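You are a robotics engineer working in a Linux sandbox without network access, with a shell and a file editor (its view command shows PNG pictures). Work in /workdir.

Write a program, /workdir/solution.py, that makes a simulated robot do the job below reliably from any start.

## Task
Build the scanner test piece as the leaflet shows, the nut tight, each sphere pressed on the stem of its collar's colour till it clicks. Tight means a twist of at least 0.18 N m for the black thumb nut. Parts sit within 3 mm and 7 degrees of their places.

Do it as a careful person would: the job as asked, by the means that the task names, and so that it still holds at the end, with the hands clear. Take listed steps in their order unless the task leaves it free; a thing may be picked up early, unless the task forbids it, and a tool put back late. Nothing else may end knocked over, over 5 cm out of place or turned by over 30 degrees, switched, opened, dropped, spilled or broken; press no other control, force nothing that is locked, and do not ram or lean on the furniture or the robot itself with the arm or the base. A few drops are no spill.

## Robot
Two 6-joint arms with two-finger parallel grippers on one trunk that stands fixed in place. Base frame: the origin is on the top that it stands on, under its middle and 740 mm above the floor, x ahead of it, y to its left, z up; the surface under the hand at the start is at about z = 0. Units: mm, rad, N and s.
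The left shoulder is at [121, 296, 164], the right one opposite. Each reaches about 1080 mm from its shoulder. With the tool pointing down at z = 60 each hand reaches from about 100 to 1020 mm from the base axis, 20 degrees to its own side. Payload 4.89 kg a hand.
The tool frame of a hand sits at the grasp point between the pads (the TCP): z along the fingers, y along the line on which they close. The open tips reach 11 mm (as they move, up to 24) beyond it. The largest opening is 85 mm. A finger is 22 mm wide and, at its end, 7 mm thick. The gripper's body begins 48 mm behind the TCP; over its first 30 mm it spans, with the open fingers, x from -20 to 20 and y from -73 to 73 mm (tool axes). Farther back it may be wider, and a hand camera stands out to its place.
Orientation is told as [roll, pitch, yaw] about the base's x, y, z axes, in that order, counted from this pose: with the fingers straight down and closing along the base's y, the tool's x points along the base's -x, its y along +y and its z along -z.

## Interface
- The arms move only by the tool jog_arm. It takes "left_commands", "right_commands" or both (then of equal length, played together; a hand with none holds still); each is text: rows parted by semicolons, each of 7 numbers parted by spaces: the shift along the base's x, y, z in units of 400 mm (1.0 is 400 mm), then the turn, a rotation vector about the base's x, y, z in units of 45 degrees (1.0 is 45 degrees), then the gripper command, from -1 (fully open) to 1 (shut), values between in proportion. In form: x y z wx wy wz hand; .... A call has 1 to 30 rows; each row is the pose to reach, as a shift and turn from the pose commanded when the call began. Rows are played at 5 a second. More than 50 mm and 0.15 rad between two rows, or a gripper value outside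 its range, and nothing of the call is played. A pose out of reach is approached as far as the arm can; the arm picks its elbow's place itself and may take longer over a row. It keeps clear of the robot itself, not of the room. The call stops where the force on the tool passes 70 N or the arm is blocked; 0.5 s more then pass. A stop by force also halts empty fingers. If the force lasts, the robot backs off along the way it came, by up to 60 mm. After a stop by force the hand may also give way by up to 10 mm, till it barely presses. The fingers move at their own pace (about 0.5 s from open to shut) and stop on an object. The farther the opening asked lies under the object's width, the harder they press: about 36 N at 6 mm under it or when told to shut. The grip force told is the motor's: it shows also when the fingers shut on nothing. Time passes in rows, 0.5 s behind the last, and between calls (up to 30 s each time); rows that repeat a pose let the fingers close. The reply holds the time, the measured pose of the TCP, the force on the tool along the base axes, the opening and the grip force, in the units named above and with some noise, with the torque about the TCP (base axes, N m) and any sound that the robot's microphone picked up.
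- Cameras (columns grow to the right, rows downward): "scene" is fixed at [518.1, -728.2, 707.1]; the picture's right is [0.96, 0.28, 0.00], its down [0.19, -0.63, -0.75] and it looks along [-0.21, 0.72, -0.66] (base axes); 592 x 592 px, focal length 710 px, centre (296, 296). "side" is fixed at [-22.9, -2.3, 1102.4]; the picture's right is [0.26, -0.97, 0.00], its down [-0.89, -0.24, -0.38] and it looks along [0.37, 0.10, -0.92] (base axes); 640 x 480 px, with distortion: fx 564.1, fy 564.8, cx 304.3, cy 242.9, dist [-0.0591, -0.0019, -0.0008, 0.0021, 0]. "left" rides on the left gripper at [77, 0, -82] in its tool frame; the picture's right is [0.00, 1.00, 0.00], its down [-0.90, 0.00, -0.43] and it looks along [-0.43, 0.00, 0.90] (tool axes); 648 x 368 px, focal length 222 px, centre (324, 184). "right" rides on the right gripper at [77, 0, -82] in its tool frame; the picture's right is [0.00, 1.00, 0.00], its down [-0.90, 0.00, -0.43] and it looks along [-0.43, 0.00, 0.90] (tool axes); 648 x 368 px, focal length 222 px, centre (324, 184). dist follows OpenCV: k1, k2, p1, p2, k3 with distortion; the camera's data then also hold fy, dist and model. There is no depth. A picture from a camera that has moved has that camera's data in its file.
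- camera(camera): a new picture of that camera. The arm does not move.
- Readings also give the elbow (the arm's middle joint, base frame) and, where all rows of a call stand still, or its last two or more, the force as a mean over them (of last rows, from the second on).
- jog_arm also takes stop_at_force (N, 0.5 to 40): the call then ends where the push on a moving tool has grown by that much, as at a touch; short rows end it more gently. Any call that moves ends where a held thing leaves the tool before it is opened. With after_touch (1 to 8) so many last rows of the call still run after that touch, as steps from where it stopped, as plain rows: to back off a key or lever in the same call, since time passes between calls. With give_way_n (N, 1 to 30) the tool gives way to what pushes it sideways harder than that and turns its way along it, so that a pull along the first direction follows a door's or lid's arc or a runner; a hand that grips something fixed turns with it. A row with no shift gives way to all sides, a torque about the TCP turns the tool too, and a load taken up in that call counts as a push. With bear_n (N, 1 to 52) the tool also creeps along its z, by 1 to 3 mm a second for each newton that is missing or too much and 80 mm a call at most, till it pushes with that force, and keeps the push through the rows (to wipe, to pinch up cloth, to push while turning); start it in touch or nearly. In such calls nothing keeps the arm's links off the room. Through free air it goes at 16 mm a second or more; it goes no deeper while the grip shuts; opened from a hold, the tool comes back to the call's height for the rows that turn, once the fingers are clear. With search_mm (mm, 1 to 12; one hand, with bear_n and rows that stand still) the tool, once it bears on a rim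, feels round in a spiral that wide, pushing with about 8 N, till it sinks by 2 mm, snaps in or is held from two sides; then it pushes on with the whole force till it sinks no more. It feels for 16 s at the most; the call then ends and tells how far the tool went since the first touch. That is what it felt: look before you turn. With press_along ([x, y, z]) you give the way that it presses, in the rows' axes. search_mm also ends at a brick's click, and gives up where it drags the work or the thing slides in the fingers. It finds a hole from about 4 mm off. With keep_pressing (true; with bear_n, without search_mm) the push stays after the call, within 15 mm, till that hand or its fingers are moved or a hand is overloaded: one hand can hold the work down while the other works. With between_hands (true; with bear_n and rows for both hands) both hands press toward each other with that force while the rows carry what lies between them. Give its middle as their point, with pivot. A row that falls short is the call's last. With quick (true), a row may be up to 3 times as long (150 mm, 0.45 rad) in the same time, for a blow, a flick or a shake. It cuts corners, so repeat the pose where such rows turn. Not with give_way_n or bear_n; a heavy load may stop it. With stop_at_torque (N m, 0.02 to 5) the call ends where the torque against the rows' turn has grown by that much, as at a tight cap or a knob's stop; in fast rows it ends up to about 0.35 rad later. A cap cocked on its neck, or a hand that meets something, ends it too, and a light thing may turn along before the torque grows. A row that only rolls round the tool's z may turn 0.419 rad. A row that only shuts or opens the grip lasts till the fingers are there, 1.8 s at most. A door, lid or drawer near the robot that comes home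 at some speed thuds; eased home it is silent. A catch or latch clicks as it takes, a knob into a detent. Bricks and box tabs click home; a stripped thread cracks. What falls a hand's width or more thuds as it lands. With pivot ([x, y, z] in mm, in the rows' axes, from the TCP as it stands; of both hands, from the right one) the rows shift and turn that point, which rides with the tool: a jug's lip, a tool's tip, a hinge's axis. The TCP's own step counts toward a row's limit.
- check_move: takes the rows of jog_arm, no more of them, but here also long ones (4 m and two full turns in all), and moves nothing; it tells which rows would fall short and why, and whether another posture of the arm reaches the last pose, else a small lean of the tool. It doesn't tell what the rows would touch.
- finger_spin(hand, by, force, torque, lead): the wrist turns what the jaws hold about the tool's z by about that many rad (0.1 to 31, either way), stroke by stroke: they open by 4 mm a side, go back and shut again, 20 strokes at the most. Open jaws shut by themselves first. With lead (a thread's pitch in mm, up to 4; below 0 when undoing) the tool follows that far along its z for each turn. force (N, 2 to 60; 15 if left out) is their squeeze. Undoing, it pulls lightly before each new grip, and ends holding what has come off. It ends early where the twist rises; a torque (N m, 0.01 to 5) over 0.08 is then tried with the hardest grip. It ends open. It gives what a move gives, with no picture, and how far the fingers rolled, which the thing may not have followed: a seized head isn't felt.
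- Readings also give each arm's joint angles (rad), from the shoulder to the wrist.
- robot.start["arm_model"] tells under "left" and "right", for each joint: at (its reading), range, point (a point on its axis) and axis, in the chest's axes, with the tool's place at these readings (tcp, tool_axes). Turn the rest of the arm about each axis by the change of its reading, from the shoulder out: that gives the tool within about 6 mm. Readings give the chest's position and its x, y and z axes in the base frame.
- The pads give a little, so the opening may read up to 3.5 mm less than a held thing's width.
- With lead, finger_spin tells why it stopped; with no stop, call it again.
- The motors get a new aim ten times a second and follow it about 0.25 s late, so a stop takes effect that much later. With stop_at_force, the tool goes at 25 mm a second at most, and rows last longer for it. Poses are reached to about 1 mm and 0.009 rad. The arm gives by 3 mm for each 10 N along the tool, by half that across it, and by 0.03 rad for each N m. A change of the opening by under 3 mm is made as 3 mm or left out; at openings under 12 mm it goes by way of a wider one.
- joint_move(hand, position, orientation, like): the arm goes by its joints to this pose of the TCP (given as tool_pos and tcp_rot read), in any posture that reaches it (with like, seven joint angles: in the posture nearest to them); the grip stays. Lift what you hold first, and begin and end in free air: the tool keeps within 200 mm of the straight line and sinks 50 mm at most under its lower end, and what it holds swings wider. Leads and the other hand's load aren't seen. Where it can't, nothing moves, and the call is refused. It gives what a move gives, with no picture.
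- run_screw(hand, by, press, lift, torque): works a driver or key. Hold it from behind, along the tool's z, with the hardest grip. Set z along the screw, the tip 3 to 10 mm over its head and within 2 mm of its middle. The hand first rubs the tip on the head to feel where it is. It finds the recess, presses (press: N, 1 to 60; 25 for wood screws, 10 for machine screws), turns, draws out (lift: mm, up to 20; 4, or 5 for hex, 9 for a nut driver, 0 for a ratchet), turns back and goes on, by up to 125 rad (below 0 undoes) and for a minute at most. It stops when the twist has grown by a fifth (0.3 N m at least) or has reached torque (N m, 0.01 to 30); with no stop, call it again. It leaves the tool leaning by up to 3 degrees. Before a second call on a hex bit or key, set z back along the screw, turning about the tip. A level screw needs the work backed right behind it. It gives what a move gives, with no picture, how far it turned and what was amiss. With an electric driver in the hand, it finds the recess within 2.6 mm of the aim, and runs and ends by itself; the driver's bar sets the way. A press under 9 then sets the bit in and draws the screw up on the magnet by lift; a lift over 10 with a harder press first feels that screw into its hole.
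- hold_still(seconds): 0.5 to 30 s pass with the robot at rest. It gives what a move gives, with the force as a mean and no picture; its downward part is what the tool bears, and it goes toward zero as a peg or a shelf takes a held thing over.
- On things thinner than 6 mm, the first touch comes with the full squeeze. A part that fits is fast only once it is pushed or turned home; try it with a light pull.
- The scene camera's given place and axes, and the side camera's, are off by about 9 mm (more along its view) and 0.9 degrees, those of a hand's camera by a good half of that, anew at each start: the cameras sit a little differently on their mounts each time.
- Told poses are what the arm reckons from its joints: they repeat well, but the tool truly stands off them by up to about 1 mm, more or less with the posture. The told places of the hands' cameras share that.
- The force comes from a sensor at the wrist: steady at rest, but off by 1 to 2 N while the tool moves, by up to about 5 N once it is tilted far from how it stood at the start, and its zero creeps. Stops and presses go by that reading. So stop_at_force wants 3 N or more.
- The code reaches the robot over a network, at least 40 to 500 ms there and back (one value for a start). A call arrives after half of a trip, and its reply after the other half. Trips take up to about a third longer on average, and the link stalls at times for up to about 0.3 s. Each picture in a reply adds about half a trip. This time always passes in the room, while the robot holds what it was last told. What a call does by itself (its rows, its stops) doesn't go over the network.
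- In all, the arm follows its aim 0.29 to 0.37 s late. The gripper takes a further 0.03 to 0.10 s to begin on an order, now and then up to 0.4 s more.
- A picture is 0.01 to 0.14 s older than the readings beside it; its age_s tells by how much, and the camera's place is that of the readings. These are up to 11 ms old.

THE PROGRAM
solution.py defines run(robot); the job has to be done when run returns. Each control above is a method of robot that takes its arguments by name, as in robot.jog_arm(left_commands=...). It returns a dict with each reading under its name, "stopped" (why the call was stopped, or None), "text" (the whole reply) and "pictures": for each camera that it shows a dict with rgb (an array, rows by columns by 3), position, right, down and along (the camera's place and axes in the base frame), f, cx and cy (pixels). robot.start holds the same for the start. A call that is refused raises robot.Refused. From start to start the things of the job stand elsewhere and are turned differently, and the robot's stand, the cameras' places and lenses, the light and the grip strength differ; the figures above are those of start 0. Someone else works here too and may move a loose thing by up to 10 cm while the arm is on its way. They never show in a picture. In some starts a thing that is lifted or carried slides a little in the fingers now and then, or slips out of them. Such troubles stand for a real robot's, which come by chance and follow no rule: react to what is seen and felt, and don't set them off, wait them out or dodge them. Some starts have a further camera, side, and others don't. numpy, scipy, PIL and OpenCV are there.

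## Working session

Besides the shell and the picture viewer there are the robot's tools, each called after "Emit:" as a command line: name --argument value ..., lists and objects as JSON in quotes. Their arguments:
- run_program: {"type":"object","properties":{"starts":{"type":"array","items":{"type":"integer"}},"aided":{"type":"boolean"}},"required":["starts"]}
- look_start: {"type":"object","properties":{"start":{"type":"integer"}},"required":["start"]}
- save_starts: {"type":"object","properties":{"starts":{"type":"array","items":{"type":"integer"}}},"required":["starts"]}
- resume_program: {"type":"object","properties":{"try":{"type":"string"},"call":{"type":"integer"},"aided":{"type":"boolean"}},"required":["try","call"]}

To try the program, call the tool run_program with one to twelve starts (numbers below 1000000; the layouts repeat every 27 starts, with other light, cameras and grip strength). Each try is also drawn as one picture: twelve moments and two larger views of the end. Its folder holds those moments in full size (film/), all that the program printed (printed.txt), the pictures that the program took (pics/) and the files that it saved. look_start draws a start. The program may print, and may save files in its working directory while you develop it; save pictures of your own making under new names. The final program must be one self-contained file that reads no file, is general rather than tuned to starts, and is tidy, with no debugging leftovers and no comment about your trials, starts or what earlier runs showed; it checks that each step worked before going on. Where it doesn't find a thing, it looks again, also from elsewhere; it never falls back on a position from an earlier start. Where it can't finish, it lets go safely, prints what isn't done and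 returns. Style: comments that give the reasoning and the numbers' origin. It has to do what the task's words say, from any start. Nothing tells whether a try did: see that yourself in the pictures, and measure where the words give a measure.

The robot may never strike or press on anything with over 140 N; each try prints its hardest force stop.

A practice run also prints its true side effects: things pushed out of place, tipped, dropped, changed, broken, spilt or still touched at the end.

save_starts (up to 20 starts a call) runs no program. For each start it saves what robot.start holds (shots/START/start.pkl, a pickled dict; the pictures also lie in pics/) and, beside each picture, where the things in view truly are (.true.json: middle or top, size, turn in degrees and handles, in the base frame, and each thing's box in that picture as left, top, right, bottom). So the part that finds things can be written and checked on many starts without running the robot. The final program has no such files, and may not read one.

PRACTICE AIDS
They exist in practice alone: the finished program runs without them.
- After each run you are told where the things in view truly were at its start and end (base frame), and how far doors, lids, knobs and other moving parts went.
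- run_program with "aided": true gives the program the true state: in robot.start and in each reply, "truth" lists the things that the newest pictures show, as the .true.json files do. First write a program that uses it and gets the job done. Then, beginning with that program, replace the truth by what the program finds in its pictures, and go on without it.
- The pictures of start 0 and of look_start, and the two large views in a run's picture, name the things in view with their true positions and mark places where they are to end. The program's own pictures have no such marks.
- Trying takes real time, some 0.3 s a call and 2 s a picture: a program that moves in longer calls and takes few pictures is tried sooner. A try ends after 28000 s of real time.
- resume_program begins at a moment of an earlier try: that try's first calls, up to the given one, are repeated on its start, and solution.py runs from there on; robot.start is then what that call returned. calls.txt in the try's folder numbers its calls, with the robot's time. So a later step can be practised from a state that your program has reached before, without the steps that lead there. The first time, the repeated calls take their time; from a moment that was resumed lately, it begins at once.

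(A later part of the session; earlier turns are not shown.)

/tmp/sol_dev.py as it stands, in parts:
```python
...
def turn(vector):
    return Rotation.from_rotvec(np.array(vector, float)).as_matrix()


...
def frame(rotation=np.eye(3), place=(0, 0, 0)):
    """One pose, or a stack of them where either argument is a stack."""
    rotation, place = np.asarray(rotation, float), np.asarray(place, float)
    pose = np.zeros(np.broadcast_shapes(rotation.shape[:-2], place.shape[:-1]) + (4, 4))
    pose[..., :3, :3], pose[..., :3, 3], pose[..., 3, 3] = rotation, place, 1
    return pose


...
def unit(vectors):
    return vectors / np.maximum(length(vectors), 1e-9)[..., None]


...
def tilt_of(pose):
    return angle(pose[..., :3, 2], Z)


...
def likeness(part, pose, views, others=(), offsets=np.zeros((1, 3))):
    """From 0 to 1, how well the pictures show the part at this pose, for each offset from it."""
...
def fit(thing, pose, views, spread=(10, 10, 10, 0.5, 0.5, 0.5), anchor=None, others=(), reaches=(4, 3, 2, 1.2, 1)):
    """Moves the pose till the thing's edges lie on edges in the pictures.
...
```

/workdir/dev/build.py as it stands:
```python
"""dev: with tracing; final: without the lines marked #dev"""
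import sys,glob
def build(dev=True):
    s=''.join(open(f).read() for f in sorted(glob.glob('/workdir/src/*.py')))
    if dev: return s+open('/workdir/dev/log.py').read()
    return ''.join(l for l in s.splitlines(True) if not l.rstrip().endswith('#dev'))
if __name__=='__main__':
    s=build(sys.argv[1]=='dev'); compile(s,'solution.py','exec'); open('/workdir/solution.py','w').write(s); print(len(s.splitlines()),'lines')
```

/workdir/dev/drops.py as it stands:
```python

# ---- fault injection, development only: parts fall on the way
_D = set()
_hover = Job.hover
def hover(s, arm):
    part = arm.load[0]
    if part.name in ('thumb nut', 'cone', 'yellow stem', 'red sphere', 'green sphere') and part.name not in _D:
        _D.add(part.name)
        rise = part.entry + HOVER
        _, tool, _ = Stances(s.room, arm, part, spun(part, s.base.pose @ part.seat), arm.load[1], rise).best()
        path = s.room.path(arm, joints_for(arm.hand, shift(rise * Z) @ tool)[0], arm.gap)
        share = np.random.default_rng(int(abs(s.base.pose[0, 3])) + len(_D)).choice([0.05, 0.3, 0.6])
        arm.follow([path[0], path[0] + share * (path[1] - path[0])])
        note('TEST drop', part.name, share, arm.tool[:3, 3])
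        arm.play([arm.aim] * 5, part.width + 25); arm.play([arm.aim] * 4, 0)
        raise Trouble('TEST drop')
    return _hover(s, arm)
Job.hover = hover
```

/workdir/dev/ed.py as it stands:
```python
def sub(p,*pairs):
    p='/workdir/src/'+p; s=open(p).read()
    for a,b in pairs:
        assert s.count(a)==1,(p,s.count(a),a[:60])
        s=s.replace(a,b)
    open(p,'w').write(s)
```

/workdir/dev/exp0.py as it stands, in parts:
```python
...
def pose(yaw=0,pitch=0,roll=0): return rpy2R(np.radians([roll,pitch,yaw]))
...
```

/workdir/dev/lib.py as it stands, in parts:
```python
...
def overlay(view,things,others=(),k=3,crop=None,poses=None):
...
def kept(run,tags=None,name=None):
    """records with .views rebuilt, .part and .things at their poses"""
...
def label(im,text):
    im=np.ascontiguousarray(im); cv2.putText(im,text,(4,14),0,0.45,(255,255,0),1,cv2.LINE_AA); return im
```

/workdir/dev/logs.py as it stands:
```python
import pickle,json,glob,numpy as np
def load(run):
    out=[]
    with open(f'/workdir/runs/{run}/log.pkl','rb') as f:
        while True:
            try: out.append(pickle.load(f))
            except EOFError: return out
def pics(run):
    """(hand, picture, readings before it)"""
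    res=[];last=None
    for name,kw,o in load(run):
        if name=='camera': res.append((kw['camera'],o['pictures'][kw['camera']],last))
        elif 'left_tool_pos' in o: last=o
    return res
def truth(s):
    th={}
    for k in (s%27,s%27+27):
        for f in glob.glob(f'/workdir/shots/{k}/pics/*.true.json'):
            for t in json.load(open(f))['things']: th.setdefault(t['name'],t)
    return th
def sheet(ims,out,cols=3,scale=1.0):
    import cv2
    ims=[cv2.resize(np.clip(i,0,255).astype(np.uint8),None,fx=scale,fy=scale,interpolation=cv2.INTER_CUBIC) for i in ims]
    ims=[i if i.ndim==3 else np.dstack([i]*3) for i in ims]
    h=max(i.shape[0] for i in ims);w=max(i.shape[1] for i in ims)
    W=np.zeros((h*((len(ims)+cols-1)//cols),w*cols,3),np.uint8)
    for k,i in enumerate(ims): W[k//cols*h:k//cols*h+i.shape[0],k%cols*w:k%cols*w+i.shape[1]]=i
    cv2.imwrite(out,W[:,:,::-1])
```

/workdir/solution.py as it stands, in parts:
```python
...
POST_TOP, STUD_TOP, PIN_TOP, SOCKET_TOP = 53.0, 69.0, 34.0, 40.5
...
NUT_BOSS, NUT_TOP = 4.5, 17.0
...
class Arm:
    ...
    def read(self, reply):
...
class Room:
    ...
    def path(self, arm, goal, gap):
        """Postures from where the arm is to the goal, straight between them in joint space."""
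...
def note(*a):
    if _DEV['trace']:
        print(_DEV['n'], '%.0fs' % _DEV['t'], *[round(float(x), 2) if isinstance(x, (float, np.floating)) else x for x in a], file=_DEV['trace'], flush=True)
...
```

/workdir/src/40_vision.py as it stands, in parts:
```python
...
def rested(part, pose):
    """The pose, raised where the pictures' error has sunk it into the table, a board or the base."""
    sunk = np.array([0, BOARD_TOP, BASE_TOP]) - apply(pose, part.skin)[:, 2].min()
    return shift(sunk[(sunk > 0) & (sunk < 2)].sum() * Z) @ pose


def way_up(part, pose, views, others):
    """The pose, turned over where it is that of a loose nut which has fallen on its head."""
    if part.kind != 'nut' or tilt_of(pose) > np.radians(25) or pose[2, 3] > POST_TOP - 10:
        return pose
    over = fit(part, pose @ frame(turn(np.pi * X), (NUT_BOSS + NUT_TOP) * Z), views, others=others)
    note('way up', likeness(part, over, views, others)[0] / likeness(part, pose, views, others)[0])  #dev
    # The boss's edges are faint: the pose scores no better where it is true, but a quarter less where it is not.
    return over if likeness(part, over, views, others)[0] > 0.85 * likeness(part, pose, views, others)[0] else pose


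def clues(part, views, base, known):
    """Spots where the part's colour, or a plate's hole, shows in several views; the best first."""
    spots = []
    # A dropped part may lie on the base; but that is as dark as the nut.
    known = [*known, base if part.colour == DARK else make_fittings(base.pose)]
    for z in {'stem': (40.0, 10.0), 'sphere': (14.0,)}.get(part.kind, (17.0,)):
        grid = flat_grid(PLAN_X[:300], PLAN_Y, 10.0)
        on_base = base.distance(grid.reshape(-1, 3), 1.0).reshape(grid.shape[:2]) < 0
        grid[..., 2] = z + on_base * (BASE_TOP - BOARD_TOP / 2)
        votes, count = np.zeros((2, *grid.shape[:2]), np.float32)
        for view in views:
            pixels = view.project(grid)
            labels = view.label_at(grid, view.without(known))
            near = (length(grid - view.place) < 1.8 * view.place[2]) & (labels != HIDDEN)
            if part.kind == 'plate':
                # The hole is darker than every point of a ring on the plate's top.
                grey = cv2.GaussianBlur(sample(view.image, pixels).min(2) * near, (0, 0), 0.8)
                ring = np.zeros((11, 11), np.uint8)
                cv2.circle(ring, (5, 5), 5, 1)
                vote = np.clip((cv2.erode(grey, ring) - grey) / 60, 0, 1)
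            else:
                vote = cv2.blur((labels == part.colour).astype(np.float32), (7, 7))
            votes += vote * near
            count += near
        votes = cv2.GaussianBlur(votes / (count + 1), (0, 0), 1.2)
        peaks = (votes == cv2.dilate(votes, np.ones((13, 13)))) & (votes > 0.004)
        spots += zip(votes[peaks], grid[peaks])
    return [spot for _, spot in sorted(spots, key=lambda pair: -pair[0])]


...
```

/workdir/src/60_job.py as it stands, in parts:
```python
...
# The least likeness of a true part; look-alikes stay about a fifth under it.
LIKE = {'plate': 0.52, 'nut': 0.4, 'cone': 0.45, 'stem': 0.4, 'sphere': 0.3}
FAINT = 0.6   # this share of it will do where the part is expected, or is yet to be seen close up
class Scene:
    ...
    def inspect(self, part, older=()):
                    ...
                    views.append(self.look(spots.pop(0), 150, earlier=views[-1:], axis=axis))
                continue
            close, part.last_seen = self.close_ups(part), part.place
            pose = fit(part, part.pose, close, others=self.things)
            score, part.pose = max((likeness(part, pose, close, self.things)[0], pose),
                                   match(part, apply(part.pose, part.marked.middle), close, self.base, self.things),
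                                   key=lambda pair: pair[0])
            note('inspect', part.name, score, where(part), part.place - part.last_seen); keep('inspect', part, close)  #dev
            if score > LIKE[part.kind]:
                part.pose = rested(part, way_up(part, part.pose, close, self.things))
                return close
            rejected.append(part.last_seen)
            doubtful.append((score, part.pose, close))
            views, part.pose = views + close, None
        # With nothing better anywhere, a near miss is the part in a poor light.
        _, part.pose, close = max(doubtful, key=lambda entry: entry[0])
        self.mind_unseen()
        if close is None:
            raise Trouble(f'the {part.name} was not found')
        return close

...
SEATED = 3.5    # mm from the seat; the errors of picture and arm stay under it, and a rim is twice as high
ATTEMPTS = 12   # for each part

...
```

Emit:
run_program --starts '[2,7,47,48]'

```text
start 2: the program ran to its end; ended at 1201 s after 533 calls; force stops 0; side effects: none; picture: runs/022_start2/film.png
truly, at the start (base frame, mm): test piece base middle [292.0, 9.0, 35.0], turned -144.0 degrees; red stem middle [478.0, 415.0, 27.0], turned -104.0 degrees; yellow stem middle [449.0, 371.0, 44.0], turned -90.0 degrees; green stem middle [449.0, 209.0, 53.0], turned -90.0 degrees; blue stem middle [449.0, 317.0, 62.0], turned -90.0 degrees; large step plate middle [444.0, -229.0, 13.0], turned 48.0 degrees; medium step plate middle [453.0, -380.0, 13.0], turned 129.0 degrees; small step plate middle [360.0, -364.0, 13.0], turned 129.0 degrees; gauge cone middle [273.0, -282.0, 30.0], turned 37.0 degrees; red collar sphere middle [486.0, 265.0, 20.0], turned -138.0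 degrees; yellow collar sphere middle [350.0, 180.0, 22.0], turned -174.0 degrees; green collar sphere middle [303.0, 422.0, 16.0], turned 84.0 degrees; blue collar sphere middle [303.0, 284.0, 32.0], turned 27.0 degrees; black thumb nut middle [227.0, -197.0, 12.0], turned 157.0 degrees; test piece leaflet middle [607.0, 3.0, 133.0], turned -90.0 degrees; gauge parts board middle [364.0, -270.0, 4.0], turned -90.0 degrees
truly, at the end (base frame, mm): test piece base middle [292.0, 9.0, 35.0], turned -144.0 degrees; red stem middle [175.0, -9.0, 50.0], turned 155.0 degrees; yellow stem middle [345.0, 115.0, 59.0], turned -128.0 degrees; green stem middle [240.0, -98.0, 68.0], turned -129.0 degrees; blue stem middle [409.0, 26.0, 77.0], turned 164.0 degrees; large step plate middle [320.0, 30.0, 28.0], turned 126.0 degrees; medium step plate middle [320.0, 30.0, 38.0], turned -144.0 degrees; small step plate middle [320.0, 30.0, 48.0], turned -144.0 degrees; gauge cone middle [253.0, -19.0, 45.0], turned 79.0 degrees; red collar sphere middle [175.0, -9.0, 86.0], turned 31.0 degrees; yellow collar sphere middle [345.0, 115.0, 107.0], turned 90.0 degrees; green collar sphere middle [240.0, -98.0, 127.0], turned 60.0 degrees; blue collar sphere middle [409.0, 26.0, 148.0], turned 65.0 degrees; black thumb nut middle [320.0, 29.0, 61.0], turned -94.0 degrees; sphere parts board middle [364.0, 290.0, 12.0], turned -90.0 degrees; gauge parts board middle [364.0, -270.0, 4.0], turned -90.0 degrees
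Once more: TEST drop.
The thumb nut slipped out of the fingers.
Once more: the thumb nut cannot be set in as it is held.
Once more: the thumb nut did not go on.
Once more: the thumb nut did not go on.
Once more: TEST drop.
Once more: the cone cannot be set in as it is held.
Once more: TEST drop.
The red stem slipped out of the fingers.
Once more: the red stem had to be pushed into the open.
Once more: TEST drop.
The blue stem slipped out of the fingers.
Once more: the blue stem cannot be set in as it is held.
Once more: TEST drop.
The yellow sphere slipped out of the fingers.
Once more: TEST drop.
The blue sphere slipped out of the fingers.
The test piece is built.

start 7: the program ran to its end; ended at 884 s after 419 calls; force stops 0; side effects: none; picture: runs/022_start7/film.png
truly, at the start (base frame, mm): test piece base middle [344.0, 64.0, 35.0], turned -178.0 degrees; red stem middle [467.0, 211.0, 27.0], turned 1.0 degrees; yellow stem middle [449.0, 421.0, 44.0], turned -90.0 degrees; green stem middle [449.0, 259.0, 53.0], turned -90.0 degrees; blue stem middle [449.0, 367.0, 62.0], turned -90.0 degrees; large step plate middle [480.0, -300.0, 13.0], turned -114.0 degrees; medium step plate middle [342.0, -256.0, 13.0], turned 85.0 degrees; small step plate middle [331.0, -163.0, 13.0], turned -119.0 degrees; gauge cone middle [345.0, -322.0, 30.0], turned 85.0 degrees; red collar sphere middle [234.0, 212.0, 14.0], turned -106.0 degrees; yellow collar sphere middle [242.0, 477.0, 14.0], turned 40.0 degrees; green collar sphere middle [411.0, 246.0, 24.0], turned 17.0 degrees; blue collar sphere middle [324.0, 314.0, 32.0], turned -110.0 degrees; black thumb nut middle [277.0, -335.0, 13.0], turned -14.0 degrees; test piece leaflet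 middle [613.0, 12.0, 133.0], turned -89.0 degrees; gauge parts board middle [364.0, -209.0, 4.0], turned -87.0 degrees
truly, at the end (base frame, mm): test piece base middle [344.0, 64.0, 35.0], turned -179.0 degrees; red stem middle [238.0, 116.0, 50.0], turned -26.0 degrees; yellow stem middle [448.0, 122.0, 59.0], turned -133.0 degrees; green stem middle [241.0, 6.0, 68.0], turned -133.0 degrees; blue stem middle [451.0, 12.0, 77.0], turned -135.0 degrees; large step plate middle [379.0, 65.0, 28.0], turned -89.0 degrees; medium step plate middle [379.0, 65.0, 38.0], turned 91.0 degrees; small step plate middle [379.0, 65.0, 48.0], turned -89.0 degrees; gauge cone middle [296.0, 63.0, 45.0], turned 145.0 degrees; red collar sphere middle [238.0, 116.0, 86.0], turned 26.0 degrees; yellow collar sphere middle [448.0, 122.0, 107.0], turned 175.0 degrees; green collar sphere middle [241.0, 6.0, 127.0], turned 74.0 degrees; blue collar sphere middle [451.0, 12.0, 148.0], turned -101.0 degrees; black thumb nut middle [379.0, 65.0, 61.0], turned 146.0 degrees; sphere parts board middle [364.0, 340.0, 12.0], turned -90.0 degrees; gauge parts board middle [364.0, -209.0, 4.0], turned -87.0 degrees
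Once more: TEST drop.
The thumb nut slipped out of the fingers.
Once more: TEST drop.
The cone slipped out of the fingers.
Once more: TEST drop.
The red stem slipped out of the fingers.
Once more: TEST drop.
The blue stem slipped out of the fingers.
Once more: TEST drop.
The yellow sphere slipped out of the fingers.
Once more: TEST drop.
The blue sphere slipped out of the fingers.
The test piece is built.

start 47: the program ran to its end; ended at 1369 s after 603 calls; force stops 0; side effects: none; picture: runs/022_start47/film.png
truly, at the start (base frame, mm): test piece base middle [284.0, -94.0, 35.0], turned 149.0 degrees; red stem middle [304.0, 81.0, 35.0], turned -134.0 degrees; yellow stem middle [396.0, 269.0, 44.0], turned -87.0 degrees; green stem middle [404.0, 108.0, 53.0], turned -87.0 degrees; blue stem middle [399.0, 215.0, 62.0], turned -87.0 degrees; large step plate middle [225.0, -313.0, 13.0], turned 161.0 degrees; medium step plate middle [317.0, -309.0, 13.0], turned -18.0 degrees; small step plate middle [384.0, -275.0, 13.0], turned 176.0 degrees; gauge cone middle [368.0, -460.0, 30.0], turned -135.0 degrees; red collar sphere middle [434.0, 174.0, 20.0], turned -29.0 degrees; yellow collar sphere middle [366.0, 149.0, 22.0], turned 165.0 degrees; green collar sphere middle [225.0, 103.0, 24.0], turned 139.0 degrees; blue collar sphere middle [216.0, 285.0, 32.0], turned -41.0 degrees; black thumb nut middle [452.0, -335.0, 12.0], turned 106.0 degrees; test piece leaflet middle [564.0, -90.0, 133.0], turned -90.0 degrees; gauge parts board middle [314.0, -370.0, 4.0], turned -90.0 degrees
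truly, at the end (base frame, mm): test piece base middle [284.0, -94.0, 35.0], turned 149.0 degrees; red stem middle [223.0, 7.0, 50.0], turned -129.0 degrees; yellow stem middle [402.0, -102.0, 59.0], turned -134.0 degrees; green stem middle [165.0, -87.0, 68.0], turned -118.0 degrees; blue stem middle [345.0, -196.0, 77.0], turned -120.0 degrees; large step plate middle [314.0, -113.0, 28.0], turned 149.0 degrees; medium step plate middle [313.0, -113.0, 38.0], turned 59.0 degrees; small step plate middle [314.0, -112.0, 48.0], turned -121.0 degrees; gauge cone middle [243.0, -70.0, 45.0], turned -92.0 degrees; red collar sphere middle [223.0, 7.0, 86.0], turned 129.0 degrees; yellow collar sphere middle [402.0, -102.0, 107.0], turned -51.0 degrees; green collar sphere middle [165.0, -87.0, 127.0], turned 65.0 degrees; blue collar sphere middle [345.0, -196.0, 148.0], turned -161.0 degrees; black thumb nut middle [314.0, -113.0, 61.0], turned 93.0 degrees; gauge parts board middle [314.0, -370.0, 4.0], turned -90.0 degrees; sphere parts board middle [315.0, 184.0, 12.0], turned -87.0 degrees
Once more: TEST drop.
The thumb nut slipped out of the fingers.
Once more: the thumb nut cannot be set in as it is held.
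Once more: the thumb nut did not go on.
Once more: the right arm was held up: stopped in row 2 (right hand): the held thing left the tool; the commanded pose is now the measured one.
The cone slipped out of the fingers.
Once more: no clear way for the arm.
Once more: no clear way for the arm.
Once more: the right arm was held up: stopped in row 14 (right hand): the held thing left the tool; the commanded pose is now the measured one.
The cone slipped out of the fingers.
Once more: the cone cannot be set in as it is held.
Once more: the right arm was held up: stopped in row 14 (right hand): the held thing left the tool; the commanded pose is now the measured one.
The cone slipped out of the fingers.
Once more: TEST drop.
The red stem slipped out of the fingers.
Once more: TEST drop.
The blue stem slipped out of the fingers.
Once more: TEST drop.
The yellow sphere slipped out of the fingers.
Once more: the yellow sphere had to be pushed into the open.
Once more: the yellow sphere did not go on.
Once more: TEST drop.
The blue sphere slipped out of the fingers.
The test piece is built.

start 48: the program ran to its end; ended at 1014 s after 482 calls; force stops 0; side effects: none; picture: runs/022_start48/film.png
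truly, at the start (base frame, mm): test piece base middle [289.0, -19.0, 35.0], turned -176.0 degrees; red stem middle [330.0, 343.0, 35.0], turned -85.0 degrees; yellow stem middle [404.0, 319.0, 44.0], turned -89.0 degrees; green stem middle [406.0, 157.0, 53.0], turned -89.0 degrees; blue stem middle [405.0, 265.0, 62.0], turned -89.0 degrees; large step plate middle [341.0, -250.0, 13.0], turned 47.0 degrees; medium step plate middle [297.0, -375.0, 13.0], turned 142.0 degrees; small step plate middle [426.0, -236.0, 13.0], turned 87.0 degrees; gauge cone middle [216.0, -409.0, 30.0], turned -60.0 degrees; red collar sphere middle [334.0, 423.0, 12.0], turned 35.0 degrees; yellow collar sphere middle [303.0, 238.0, 22.0], turned -120.0 degrees; green collar sphere middle [496.0, 283.0, 16.0], turned -156.0 degrees; blue collar sphere middle [207.0, 144.0, 32.0], turned -59.0 degrees; test piece leaflet middle [580.0, -48.0, 133.0], turned -92.0 degrees; sphere parts board middle [320.0, 237.0, 12.0], turned -89.0 degrees; gauge parts board middle [309.0, -328.0, 4.0], turned -88.0 degrees
truly, at the end (base frame, mm): test piece base middle [289.0, -19.0, 35.0], turned -176.0 degrees; red stem middle [180.0, 29.0, 50.0], turned -158.0 degrees; yellow stem middle [390.0, 43.0, 59.0], turned -131.0 degrees; green stem middle [187.0, -81.0, 68.0], turned -130.0 degrees; blue stem middle [397.0, -67.0, 77.0], turned -122.0 degrees; large step plate middle [324.0, -16.0, 28.0], turned 94.0 degrees; medium step plate middle [324.0, -16.0, 38.0], turned -176.0 degrees; small step plate middle [324.0, -16.0, 48.0], turned 94.0 degrees; gauge cone middle [240.0, -22.0, 45.0], turned -100.0 degrees; red collar sphere middle [180.0, 29.0, 86.0], turned 89.0 degrees; yellow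 collar sphere middle [390.0, 43.0, 107.0], turned 14.0 degrees; green collar sphere middle [187.0, -81.0, 127.0], turned 50.0 degrees; blue collar sphere middle [397.0, -67.0, 148.0], turned -24.0 degrees; black thumb nut middle [323.0, -17.0, 61.0], turned 147.0 degrees; gauge parts board middle [309.0, -328.0, 4.0], turned -88.0 degrees; sphere parts board middle [320.0, 236.0, 12.0], turned -89.0 degrees
Once more: TEST drop.
The thumb nut slipped out of the fingers.
Once more: the thumb nut cannot be set in as it is held.
Once more: the thumb nut did not go on.
Once more: the thumb nut did not go on.
Once more: TEST drop.
Once more: the cone cannot be set in as it is held.
Once more: TEST drop.
The red stem slipped out of the fingers.
Once more: TEST drop.
The blue stem slipped out of the fingers.
Once more: TEST drop.
The yellow sphere slipped out of the fingers.
Once more: TEST drop.
The blue sphere slipped out of the fingers.
The test piece is built.
```

```bash
cd /workdir && grep -A44 -m1 "TEST drop thumb" runs/022_start2/trace.txt | grep -v "base_in\|shows\|None\| inf " | cut -c1-135 | head -38; echo; grep -A22 -m1 "cannot be set" runs/022_start48/trace.txt | grep "in hand\|lower\|hold\|search"| cut -c1-135; echo; grep -A60 -m1 "inspect cone" runs/022_start47/trace.txt | grep -v "base_in\|shows\|None\| inf \|STOPPED" | cut -c1-125 | head -36
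```

```text
110 225s TEST drop thumb nut 0.05 [ 224.1 -185.7   72.7]
112 229s TROUBLE TEST drop
114 231s recognise thumb nut [0.62] [ 197.4 -137.8    4.2] tilt 1.8
118 237s inspect thumb nut 0.54 [ 197.  -137.7    4.4] tilt 4.8 [-0.37  0.18  0.15]
118 237s way up 0.94
119 241s hold thumb nut right False 10.71 pitch 135 across -13.8 depth -2.3 open 42 lean 48
122 246s pregrasp thumb nut 0.55 [ 0.25 -0.08 -0.28] 0.97
125 251s shut 28.0 [0.18 0.05 0.25] [-0.6  0.3 -0.4]
126 253s TROUBLE the thumb nut cannot be set in as it is held
127 257s hold thumb nut right True 5.8 pitch 30 across 0.0 depth 8.0 open 42 lean 60
129 265s aside thumb nut [ 360.1 -200.6   24. ] tilt 90.1 [ 0.2  -0.59 -1.11]
136 275s inspect thumb nut 0.07 [ 346.6 -192.5   15.9] tilt 88.8 [-13.54   8.14  -8.13]
136 275s recognise thumb nut [0.65] [ 326.1 -195.3   22.1] tilt 92.5
140 281s inspect thumb nut 0.61 [ 325.7 -195.5   22.5] tilt 92.2 [-0.38 -0.18  0.36]
140 281s hold thumb nut right True 7.36 pitch -45 across 3.0 depth 6.5 open 42 lean 47
142 284s pregrasp thumb nut 0.41 [ 0.26  0.15 -0.15] 0.57
145 290s shut 28.0 [-0.48  0.42  0.19] [ 0.5 -0.7  1.1]
149 298s in hand thumb nut 0.57 [-0.07 -0.3   0.29] [0.01 1.14 0.01] [0.5  0.57]
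151 303s lower 5 [ 0.28 -0.06 -6.97] [-0.   0.3  0.2]
152 304s TROUBLE the thumb nut did not go on
153 308s hold thumb nut right True 6.22 pitch 30 across -3.0 depth 6.5 open 42 lean 61
155 317s aside thumb nut [ 360.4 -200.5   21.5] tilt 90.7 [ 0.42 -0.4  -0.32]
162 327s inspect thumb nut 0.63 [ 353.9 -199.9   22.1] tilt 92.5 [-6.45  0.52  0.55]
162 327s hold thumb nut right True 6.12 pitch 30 across -3.0 depth 6.5 open 42 lean 62
164 333s pregrasp thumb nut 0.58 [-0.38 -0.14 -0.02] 0.54
167 338s shut 27.2 [ 0.07 -0.16  0.14] [-0.2 -0.3 -0.4]
171 348s in hand thumb nut 0.44 [-0.08 -0.16 -0.01] [-0.01 -0.36  0.01] [0.41 0.44]
173 352s lower 5 [ 0.02 -0.23 -7.27] [-0.4  0.   0.4]
174 354s TROUBLE the thumb nut did not go on
175 358s hold thumb nut right True 6.27 pitch 30 across -3.0 depth 6.5 open 42 lean 63
177 366s aside thumb nut [ 359.8 -199.6   21.7] tilt 92.8 [-0.16  0.34 -0.56]
184 375s inspect thumb nut 0.69 [ 362.2 -203.4   21.3] tilt 89.0 [ 2.42 -3.78 -0.38]
184 375s hold thumb nut right True 7.17 pitch -45 across 3.0 depth 5.0 open 42 lean 44
186 379s pregrasp thumb nut 0.66 [-0.14 -0.23 -0.36] 0.39
189 384s shut 27.2 [ 0.05 -0.34  0.31] [ 0.1 -0.3  0.9]
192 392s in hand thumb nut 0.54 [-0.6  -0.3  -0.46] [0.01 0.39 0.01] [0.54 0.52]

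129 250s hold thumb nut right True 5.58 pitch 30 across 0.0 depth 8.0 open 42 lean 60
138 266s hold thumb nut right True 6.05 pitch 30 across -3.0 depth 6.5 open 42 lean 62
147 286s in hand thumb nut 0.42 [0.04 0.13 0.25] [-0.05  0.41  0.03] [0.4  0.42]
149 290s lower 5 [-0.51  0.11 -7.25] [ 0.   0.1 -0.1]
151 295s hold thumb nut right True 6.19 pitch 30 across -3.0 depth 6.5 open 42 lean 62
160 311s hold thumb nut right True 5.96 pitch 30 across -3.0 depth 6.5 open 42 lean 61
169 330s in hand thumb nut 0.41 [ 0.3  -0.    0.49] [ 0.    1.03 -0.  ] [0.4  0.41]
171 334s lower 5 [ 0.06 -0.3  -6.43] [0.3 0.7 0.1]

206 574s inspect cone 0.75 [ 366.8 -460.1   28.8] tilt 0.8 [ 0.27 -1.88  3.01]
206 574s hold cone right True 2.14 pitch -0 across 0.0 depth 8.0 open 54 lean 1
209 580s pregrasp cone 0.75 [ 0.51  0.21 -1.89] 1.72
212 586s shut 40.0 [-0.61 -0.62  0.17] [-0.2 -0.1 -0.3]
214 589s TROUBLE the right arm was held up: stopped in row 2 (right hand): the held thing left the tool; the commanded pose i
216 591s recognise cone [0.62] [ 471.3 -518.5    9.5] tilt 116.2
220 597s inspect cone 0.13 [ 466.8 -530.4   19.7] tilt 102.4 [ -4.49 -11.91  10.26]
220 597s recognise cone [0.28] [ 468.3 -540.4   29.2] tilt 12.6
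224 602s inspect cone 0.77 [ 460.9 -536.4   13.9] tilt 115.8 [ -7.41   4.01 -15.29]
225 607s hold cone left True 11.05 pitch 60 across 3.0 depth 5.0 open 54 lean 56
225 607s TROUBLE no clear way for the arm
229 617s inspect cone 0.76 [ 461.4 -536.2   14.1] tilt 115.9 [ 0.49  0.18 -0.31]
230 622s hold cone left True 14.15 pitch 60 across 3.0 depth 5.0 open 54 lean 56
230 622s TROUBLE no clear way for the arm
234 633s inspect cone 0.76 [ 461.1 -536.2   14.7] tilt 115.7 [-0.25 -0.    0.31]
234 633s hold cone right True 12.58 pitch 60 across 3.0 depth 3.5 open 54 lean 57
237 641s pregrasp cone 0.63 [-0.49 -0.06 -0.58] 0.7
240 646s shut 39.6 [ 0.45  0.28 -0.1 ] [ 0.  -0.1 -0.1]
242 653s TROUBLE the right arm was held up: stopped in row 14 (right hand): the held thing left the tool; the commanded pose 
244 654s recognise cone [0.65] [ 522.8 -419.    11.9] tilt 116.1
248 660s inspect cone 0.77 [ 520.  -417.9   13.5] tilt 115.9 [-2.75  1.03  1.64]
249 666s hold cone right False 6.62 pitch 90 across 0.0 depth 10.0 open 54 lean 26
252 673s pregrasp cone 0.75 [ 0.19  0.6  -0.94] 0.22
255 678s shut 39.6 [ 0.19 -0.32  0.06] [-0.2 -0.5  0.4]
256 680s TROUBLE the cone cannot be set in as it is held
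257 684s hold cone right True 10.07 pitch 60 across 3.0 depth 5.0 open 54 lean 56
259 690s aside cone [ 360.1 -360.2   21.5] tilt 115.9 [-0.01 -0.28 -0.92]
266 700s inspect cone 0.69 [ 358.3 -361.    20.8] tilt 116.2 [-1.76 -0.79 -0.72]
266 700s hold cone right True 9.85 pitch 60 across 3.0 depth 5.0 open 54 lean 56
268 704s pregrasp cone 0.58 [-0.24  0.21 -0.74] 1.21
271 709s shut 40.0 [-0.25  0.14  0.56] [-0.1  0.2 -0.2]
273 715s heard: thud
273 715s TROUBLE the right arm was held up: stopped in row 14 (right hand): the held thing left the tool; the commanded pose 
275 716s recognise cone [0.57] [ 327.  -360.5   25.1] tilt 4.7
279 722s inspect cone 0.01 [ 346.5 -375.8   16.2] tilt 113.2 [ 19.47 -15.29  -8.83]
279 722s recognise cone [0.21 0.15] False
```

```bash
cd /workdir/dev && cat > t24.py <<'EOF'
from lib import *
ims=[]
for run,ns in (('022_start2',(140,149,171,192)),('022_start48',(147,169,190,191,192,193))):
    for r in kept(run,['inspect','hand'],'thumb nut'):
        if r.n in ns:
            for v in r.views[:1 if r.tag=='hand' else 2]:
                v.rgb=(255*(v.rgb/255.)**0.55).astype(np.uint8)
                ims.append(label(overlay(v,[r.part],r.things,k=3 if r.tag=='hand' else 5,crop=150),f'{r.run[3:]} {r.n} {r.tag}'))
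sheet(ims,'/workdir/v/a.png',cols=4)
EOF
python3 t24.py; cd ..; for s in 2 47 48; do grep -A7 "in hand thumb" runs/022_start$s/trace.txt | grep "in hand\|lower\|set th" | cut -c1-120;echo; done; grep -h -A3 "in hand thumb" runs/01[78]*/trace.txt | grep lower | awk '{print $(NF-4),$(NF-3)}' | tr '\n' ';'
```

```text
149 298s in hand thumb nut 0.57 [-0.07 -0.3   0.29] [0.01 1.14 0.01] [0.5  0.57]
151 303s lower 5 [ 0.28 -0.06 -6.97] [-0.   0.3  0.2]
171 348s in hand thumb nut 0.44 [-0.08 -0.16 -0.01] [-0.01 -0.36  0.01] [0.41 0.44]
173 352s lower 5 [ 0.02 -0.23 -7.27] [-0.4  0.   0.4]
192 392s in hand thumb nut 0.54 [-0.6  -0.3  -0.46] [0.01 0.39 0.01] [0.54 0.52]
194 395s lower 5 [ 0.09 -0.44  0.06] [0.3 0.9 0.4]
198 400s set thumb nut 1 0.53 [ 0.04 -0.35 -0.68] 1.81

163 344s in hand thumb nut 0.39 [-0.08  0.13  0.04] [-0.01  0.1   0.01] [0.39 0.39]
165 348s lower 5 [ 0.22 -0.08 -6.92] [-0.8  0.5  0.6]
186 395s in hand thumb nut 0.65 [-0.09  0.09  0.05] [ 0.01  1.38 -0.01] [0.65 0.63]
188 399s lower 5 [ 0.46 -0.23 -0.08] [0.9 0.6 0.3]
192 403s set thumb nut 1 0.49 [ 0.26 -0.27 -0.54] 1.21

147 286s in hand thumb nut 0.42 [0.04 0.13 0.25] [-0.05  0.41  0.03] [0.4  0.42]
149 290s lower 5 [-0.51  0.11 -7.25] [ 0.   0.1 -0.1]
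169 330s in hand thumb nut 0.41 [ 0.3  -0.    0.49] [ 0.    1.03 -0.  ] [0.4  0.41]
171 334s lower 5 [ 0.06 -0.3  -6.43] [0.3 0.7 0.1]
191 375s in hand thumb nut 0.59 [-0.2  -0.05  0.09] [0.   0.99 0.  ] [0.58 0.59]
193 378s lower 5 [-0.41  0.01  0.02] [ 0.5 -0.4  0.3]
197 382s set thumb nut 1 0.5 [-0.06  0.29 -0.67] 1.42

0.65 -1.03];-0.21 -0.94];0.63 -1.21];-0.7 ];-0.4 0.11];0.21] [;0.48 5.26];0.38 -0.94];0.06 -0.81];-0.1 -0.03];-0.25 -0.77];-0.59] [;-0.63] [;-0.03 6.88];-0.23 0.28];-0.48 -1.31];0.11 -0.64];-0.28 0.11];0.25 -1.48];-0.07 0.18];-0.08 -0.99];-0.38] [;0.18 -0.77];-0.12 -0.36];5.61] [;-0.49] [-0.4;0.3 -0.3];
```

View /workdir/v/a.png

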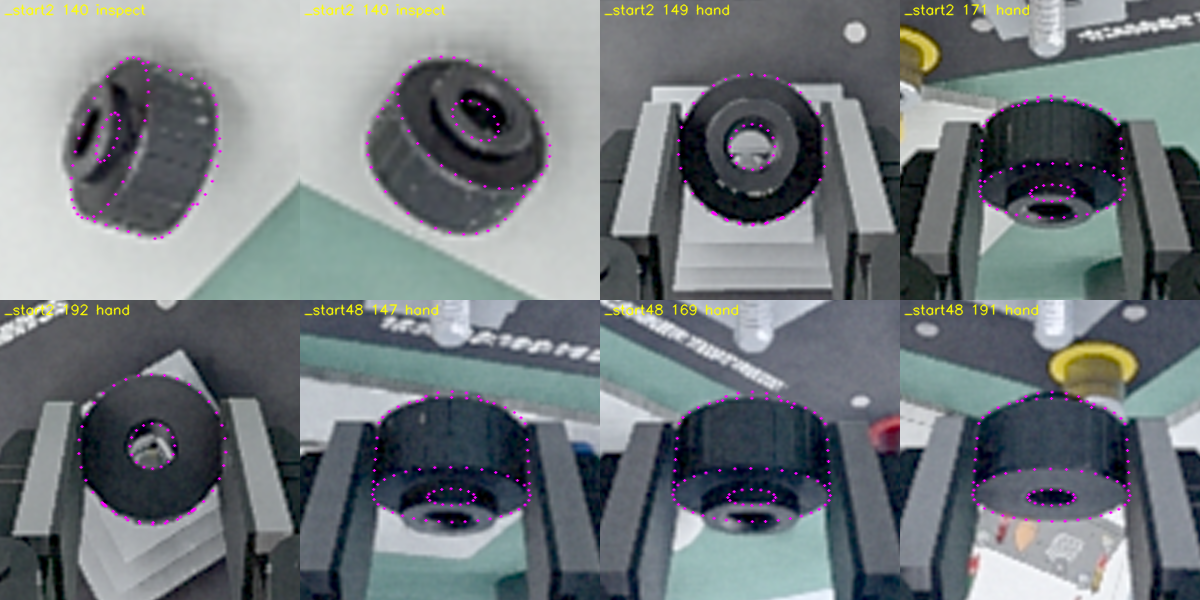

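```bash
cd /workdir/dev && cat > t25.py <<'EOF'
from lib import *
from multiprocessing import Pool
def f(run):
    out=[]
    for r in kept(run,['inspect'],'thumb nut')[:7]:
        p=r.part; A=fit(p,p.pose,r.views,others=r.things); B=fit(p,A@frame(turn(np.pi*X),21.5*Z),r.views,others=r.things)
        s=[likeness(p,q,r.views,r.things)[0] for q in (A,B)]
        if max(s)<0.35 or A[2,3]>45: continue
        e=[np.mean([max(-unit(v.place-q[:3,3])@q[:3,2],0) for v in r.views]) for q in (A,B)]
        out.append((run[:3]+'/'+run[9:],r.n,round(np.degrees(tilt_of(A))),round(s[1]/s[0],2),round(e[0],2),round(e[1],2)))
    return out
runs=sorted(x.split('/')[-1] for p in ('015','017','018','021','022') for x in glob.glob(f'/workdir/runs/{p}_*'))
with Pool(6) as P:
    rows=[o for oo in P.map(f,runs) for o in oo]
flat=[o for o in rows if o[2]<10 and o[3]<0.8]
print('flat upright',len(flat),'ratio max',max(o[3] for o in flat),'exposure',min(o[5] for o in flat),max(o[5] for o in flat))
for o in rows:
    if o not in flat: print(*o)
EOF
python3 t25.py; grep -c . /dev/null; for s in 2 47 48; do grep "inspect thumb\|did not go on\|set thumb" ../runs/022_start$s/trace.txt | awk '{printf "%s:%s ",$1,$3}'; echo; done
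```

```text
flat upright 30 ratio max 0.77 exposure 0.64 0.88
015/5 93 46 0.7 0.0 0.68
015/7 97 44 0.67 0.0 0.32
015/8 93 45 0.73 0.0 0.28
018/47 100 37 0.71 0.0 0.68
018/48 103 43 0.66 0.0 0.5
018/49 113 29 0.81 0.0 0.45
018/49 117 30 0.77 0.0 0.48
018/52 102 40 0.69 0.0 0.32
021/2 107 41 0.66 0.0 0.73
021/2 122 5 1.02 0.0 0.86
021/2 144 5 0.91 0.0 0.86
021/2 165 2 0.93 0.0 0.86
021/2 186 6 0.95 0.0 0.89
021/2 208 7 0.9 0.0 0.86
021/2 229 3 0.96 0.0 0.89
021/7 96 45 0.69 0.0 0.32
021/7 111 5 0.97 0.0 0.68
021/7 134 6 0.92 0.0 0.86
021/8 98 44 0.75 0.0 0.29
021/8 114 92 0.68 0.11 0.23
022/2 103 41 0.69 0.0 0.73
022/2 118 5 0.95 0.0 0.86
022/2 140 92 0.96 0.0 0.46
022/2 162 92 0.98 0.0 0.47
022/2 184 89 0.81 0.13 0.21
022/47 98 36 0.79 0.0 0.57
022/47 136 3 0.93 0.0 0.86
022/47 154 92 0.92 0.0 0.49
022/47 176 89 0.79 0.12 0.0
022/48 104 44 0.78 0.0 0.38
022/48 120 3 0.98 0.0 0.82
022/48 138 92 0.97 0.0 0.48
022/48 160 91 1.22 0.22 0.13
022/48 182 90 0.74 0.11 0.15
022/7 98 45 0.65 0.0 0.31
022/7 113 42 0.72 0.0 0.77
0
103:inspect 118:inspect 136:inspect 140:inspect 152:TROUBLE 162:inspect 174:TROUBLE 184:inspect 198:set 208:set 532:set 
98:inspect 114:inspect 120:inspect 124:inspect 136:inspect 154:inspect 166:TROUBLE 176:inspect 192:set 202:set 500:TROUBLE 602:set 
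104:inspect 120:inspect 138:inspect 150:TROUBLE 160:inspect 172:TROUBLE 182:inspect 197:set 207:set 481:set 
```

```bash
cd /workdir && python3 - <<'EOF'
import re,sys; sys.path.insert(0,'/workdir/dev')
from ed import sub
s=open('src/40_vision.py').read()
a=s.index('def way_up'); b=s.index('def clues(')
s=s[:a]+'''def way_up(part, pose, views, others):
    """The pose, or for a loose nut the one turned end for end if that is likelier."""
    if part.kind != 'nut' or pose[2, 3] > POST_TOP - 10:
        return pose

    def merit(option):
        # The boss's edges are faint, so a true pose that shows it to the camera scores about a sixth less.
        shown = np.mean([max(unit(option[:3, 3] - view.place) @ option[:3, 2], 0) for view in views])
        return likeness(part, option, views, others)[0] * (1 + 0.17 * min(shown / 0.4, 1))

    turned = fit(part, pose @ frame(turn(np.pi * X), (NUT_BOSS + NUT_TOP) * Z), views, others=others)
    note('way up', merit(turned) / merit(pose))  #dev
    return max(pose, turned, key=merit)


'''+s[b:]
open('src/40_vision.py','w').write(s)
sub('60_job.py',
('''            if score > LIKE[part.kind]:
                part.pose = rested(part, way_up(part, part.pose, close, self.things))
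                return close
''','''            part.pose = rested(part, way_up(part, part.pose, close, self.things))
            if score > LIKE[part.kind]:
                return close
'''),
("'nut': 0.4,","'nut': 0.37,"),("ATTEMPTS = 12 ","ATTEMPTS = 15 "))
EOF
python3 dev/build.py dev && sed -e "s/('thumb nut', 'cone', 'yellow stem', 'red sphere', 'green sphere')/('thumb nut', 'small step plate', 'large step plate', 'green stem', 'red sphere')/" dev/drops.py >> solution.py && python3 -c "import solution"; grep -A12 "hold yellow sphere" runs/022_start47/trace.txt | grep "in hand\|lower\|search\|stem \|TROUBLE\|True" | cut -c1-125 | tail -16
```

```text
2000 lines
440 1029s hold yellow sphere left True 3.67 pitch 45 across -3.0 depth 8.0 open 44 lean 28
451 1052s TROUBLE TEST drop
457 1062s hold yellow sphere left True inf False
458 1067s hold yellow sphere right True inf False
468 1092s TROUBLE the yellow sphere had to be pushed into the open
472 1097s hold yellow sphere left True 6.12 pitch 75 across 0.0 depth 5.0 open 44 lean 5
481 1116s in hand yellow sphere 0.46 [-0.15  0.1   0.37] [-0.34  2.15  0.88] [0.39 0.46]
481 1116s stem False 0.68 [0.17 0.08 0.06]
483 1121s lower 5 [-5.04  1.07 19.25] [ 0.2  0.2 -0.3]
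485 1125s lower 5 [-11.24   2.57  16.55] [-0.7  0.6 -0.6]
487 1130s lower 7 [-19.44   3.87  16.45] [-0.1 -0.2 -0.1]
502 1164s hold yellow sphere right True 3.95 pitch 45 across -3.0 depth 6.5 open 44 lean 29
514 1192s hold yellow sphere right True 3.87 pitch 45 across -3.0 depth 6.5 open 44 lean 28
524 1212s in hand yellow sphere 0.59 [-0.14  0.1   0.69] [-0.47 -0.5   0.5 ] [0.58 0.59]
524 1212s stem True 0.67 [-0.02 -0.13 -0.  ]
526 1215s lower 5 [0.3  0.72 1.33] [-0.5  0.3  1.8]
```

Emit:
run_program --starts '[2,48,52]'

```text
start 2: the program ran to its end; ended at 968 s after 422 calls; force stops 0; side effects: none; picture: runs/023_start2/film.png
truly, at the start (base frame, mm): test piece base middle [292.0, 9.0, 35.0], turned -144.0 degrees; red stem middle [478.0, 415.0, 27.0], turned -104.0 degrees; yellow stem middle [449.0, 371.0, 44.0], turned -90.0 degrees; green stem middle [449.0, 209.0, 53.0], turned -90.0 degrees; blue stem middle [449.0, 317.0, 62.0], turned -90.0 degrees; large step plate middle [444.0, -229.0, 13.0], turned 48.0 degrees; medium step plate middle [453.0, -380.0, 13.0], turned 129.0 degrees; small step plate middle [360.0, -364.0, 13.0], turned 129.0 degrees; gauge cone middle [273.0, -282.0, 30.0], turned 37.0 degrees; red collar sphere middle [486.0, 265.0, 20.0], turned -138.0 degrees; yellow collar sphere middle [350.0, 180.0, 22.0], turned -174.0 degrees; green collar sphere middle [303.0, 422.0, 16.0], turned 84.0 degrees; blue collar sphere middle [303.0, 284.0, 32.0], turned 27.0 degrees; black thumb nut middle [227.0, -197.0, 12.0], turned 157.0 degrees; test piece leaflet middle [607.0, 3.0, 133.0], turned -90.0 degrees; gauge parts board middle [364.0, -270.0, 4.0], turned -90.0 degrees
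truly, at the end (base frame, mm): test piece base middle [292.0, 9.0, 35.0], turned -144.0 degrees; red stem middle [175.0, -9.0, 50.0], turned -174.0 degrees; yellow stem middle [344.0, 115.0, 59.0], turned -129.0 degrees; green stem middle [240.0, -97.0, 68.0], turned -131.0 degrees; blue stem middle [409.0, 26.0, 77.0], turned -129.0 degrees; large step plate middle [320.0, 30.0, 28.0], turned 127.0 degrees; medium step plate middle [320.0, 30.0, 38.0], turned -144.0 degrees; small step plate middle [320.0, 30.0, 48.0], turned -144.0 degrees; gauge cone middle [253.0, -19.0, 45.0], turned 14.0 degrees; red collar sphere middle [175.0, -9.0, 86.0], turned -32.0 degrees; yellow collar sphere middle [344.0, 115.0, 107.0], turned 75.0 degrees; green collar sphere middle [240.0, -97.0, 127.0], turned 62.0 degrees; blue collar sphere middle [409.0, 26.0, 148.0], turned 49.0 degrees; black thumb nut middle [320.0, 30.0, 61.0], turned 60.0 degrees; sphere parts board middle [364.0, 290.0, 12.0], turned -90.0 degrees; gauge parts board middle [364.0, -270.0, 4.0], turned -90.0 degrees
Once more: TEST drop.
The large step plate slipped out of the fingers.
Once more: TEST drop.
The small step plate slipped out of the fingers.
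Once more: TEST drop.
The thumb nut slipped out of the fingers.
Once more: the thumb nut cannot be set in as it is held.
Once more: TEST drop.
The green stem slipped out of the fingers.
Once more: TEST drop.
The red sphere slipped out of the fingers.
The test piece is built.

start 48: the program ran to its end; ended at 899 s after 421 calls; force stops 0; side effects: none; picture: runs/023_start48/film.png
truly, at the start (base frame, mm): test piece base middle [289.0, -19.0, 35.0], turned -176.0 degrees; red stem middle [330.0, 343.0, 35.0], turned -85.0 degrees; yellow stem middle [404.0, 319.0, 44.0], turned -89.0 degrees; green stem middle [406.0, 157.0, 53.0], turned -89.0 degrees; blue stem middle [405.0, 265.0, 62.0], turned -89.0 degrees; large step plate middle [341.0, -250.0, 13.0], turned 47.0 degrees; medium step plate middle [297.0, -375.0, 13.0], turned 142.0 degrees; small step plate middle [426.0, -236.0, 13.0], turned 87.0 degrees; gauge cone middle [216.0, -409.0, 30.0], turned -60.0 degrees; red collar sphere middle [334.0, 423.0, 12.0], turned 35.0 degrees; yellow collar sphere middle [303.0, 238.0, 22.0], turned -120.0 degrees; green collar sphere middle [496.0, 283.0, 16.0], turned -156.0 degrees; blue collar sphere middle [207.0, 144.0, 32.0], turned -59.0 degrees; test piece leaflet middle [580.0, -48.0, 133.0], turned -92.0 degrees; sphere parts board middle [320.0, 237.0, 12.0], turned -89.0 degrees; gauge parts board middle [309.0, -328.0, 4.0], turned -88.0 degrees
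truly, at the end (base frame, mm): test piece base middle [289.0, -19.0, 35.0], turned -176.0 degrees; red stem middle [180.0, 28.0, 50.0], turned -157.0 degrees; yellow stem middle [390.0, 43.0, 59.0], turned -130.0 degrees; green stem middle [187.0, -81.0, 68.0], turned -128.0 degrees; blue stem middle [397.0, -67.0, 77.0], turned -131.0 degrees; large step plate middle [323.0, -17.0, 28.0], turned 94.0 degrees; medium step plate middle [324.0, -16.0, 38.0], turned -176.0 degrees; small step plate middle [324.0, -17.0, 48.0], turned 94.0 degrees; gauge cone middle [241.0, -22.0, 45.0], turned -131.0 degrees; red collar sphere middle [180.0, 28.0, 86.0], turned -54.0 degrees; yellow collar sphere middle [390.0, 43.0, 107.0], turned 96.0 degrees; green collar sphere middle [187.0, -81.0, 127.0], turned 50.0 degrees; blue collar sphere middle [397.0, -67.0, 148.0], turned -40.0 degrees; black thumb nut middle [323.0, -17.0, 61.0], turned 79.0 degrees; gauge parts board middle [309.0, -328.0, 4.0], turned -88.0 degrees; sphere parts board middle [320.0, 237.0, 12.0], turned -89.0 degrees
Once more: TEST drop.
The large step plate slipped out of the fingers.
Once more: TEST drop.
The small step plate slipped out of the fingers.
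Once more: TEST drop.
The thumb nut slipped out of the fingers.
Once more: the thumb nut cannot be set in as it is held.
Once more: TEST drop.
The green stem slipped out of the fingers.
Once more: TEST drop.
The red sphere slipped out of the fingers.
The test piece is built.

start 52: the program ran to its end; ended at 1348 s after 548 calls; force stops 0; side effects: none; picture: runs/023_start52/film.png
truly, at the start (base frame, mm): test piece base middle [382.0, -44.0, 35.0], turned 97.0 degrees; red stem middle [345.0, 230.0, 35.0], turned 34.0 degrees; yellow stem middle [455.0, 312.0, 44.0], turned -93.0 degrees; green stem middle [446.0, 150.0, 53.0], turned -93.0 degrees; blue stem middle [452.0, 258.0, 62.0], turned -93.0 degrees; large step plate middle [392.0, -298.0, 13.0], turned 7.0 degrees; medium step plate middle [302.0, -238.0, 13.0], turned 8.0 degrees; small step plate middle [483.0, -236.0, 13.0], turned -60.0 degrees; gauge cone middle [480.0, -441.0, 30.0], turned -146.0 degrees; red collar sphere middle [411.0, 158.0, 20.0], turned -8.0 degrees; yellow collar sphere middle [276.0, 328.0, 22.0], turned -135.0 degrees; green collar sphere middle [399.0, 222.0, 24.0], turned -31.0 degrees; blue collar sphere middle [344.0, 158.0, 32.0], turned -65.0 degrees; black thumb nut middle [226.0, -252.0, 12.0], turned 97.0 degrees; test piece leaflet middle [626.0, -11.0, 133.0], turned -89.0 degrees; sphere parts board middle [366.0, 236.0, 12.0], turned -93.0 degrees
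truly, at the end (base frame, mm): test piece base middle [382.0, -45.0, 35.0], turned 97.0 degrees; red stem middle [425.0, 66.0, 50.0], turned 10.0 degrees; yellow stem middle [448.0, -143.0, 59.0], turned -144.0 degrees; green stem middle [315.0, 53.0, 68.0], turned 130.0 degrees; blue stem middle [339.0, -155.0, 77.0], turned -159.0 degrees; large step plate middle [386.0, -80.0, 28.0], turned 7.0 degrees; medium step plate middle [386.0, -79.0, 38.0], turned 7.0 degrees; small step plate middle [386.0, -79.0, 48.0], turned 7.0 degrees; gauge cone middle [376.0, 3.0, 45.0], turned -80.0 degrees; red collar sphere middle [379.0, 218.0, 20.0], turned 38.0 degrees; yellow collar sphere middle [276.0, 328.0, 22.0], turned -136.0 degrees; green collar sphere middle [424.0, 241.0, 24.0], turned 28.0 degrees; blue collar sphere middle [344.0, 158.0, 32.0], turned -65.0 degrees; black thumb nut middle [386.0, -79.0, 61.0], turned 160.0 degrees; gauge parts board middle [363.0, -328.0, 4.0], turned -90.0 degrees; sphere parts board middle [366.0, 236.0, 12.0], turned -93.0 degrees
Once more: TEST drop.
The large step plate slipped out of the fingers.
Once more: TEST drop.
The small step plate slipped out of the fingers.
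Once more: TEST drop.
The thumb nut slipped out of the fingers.
Once more: the thumb nut cannot be set in as it is held.
Once more: TEST drop.
The green stem slipped out of the fingers.
Once more: the green stem had to be pushed into the open.
Once more: the fingers missed the green stem.
Once more: the red sphere had to be pushed into the open.
Once more: the red sphere had to be pushed into the open.
Once more: the red sphere had to be pushed into the open.
Once more: the red sphere had to be pushed into the open.
Once more: the red sphere had to be pushed into the open.
Once more: TEST drop.
The red sphere slipped out of the fingers.
Once more: no hand can get at the red sphere.
Once more: no hand can get at the red sphere.
Once more: no hand can get at the red sphere.
Once more: no hand can get at the red sphere.
Once more: no hand can get at the red sphere.
Once more: no hand can get at the red sphere.
Once more: no hand can get at the red sphere.
Once more: no hand can get at the red sphere.
Once more: no hand can get at the red sphere.
Stopped: the red sphere could not be fitted. Not done: red sphere, yellow sphere, green sphere, blue sphere.
```

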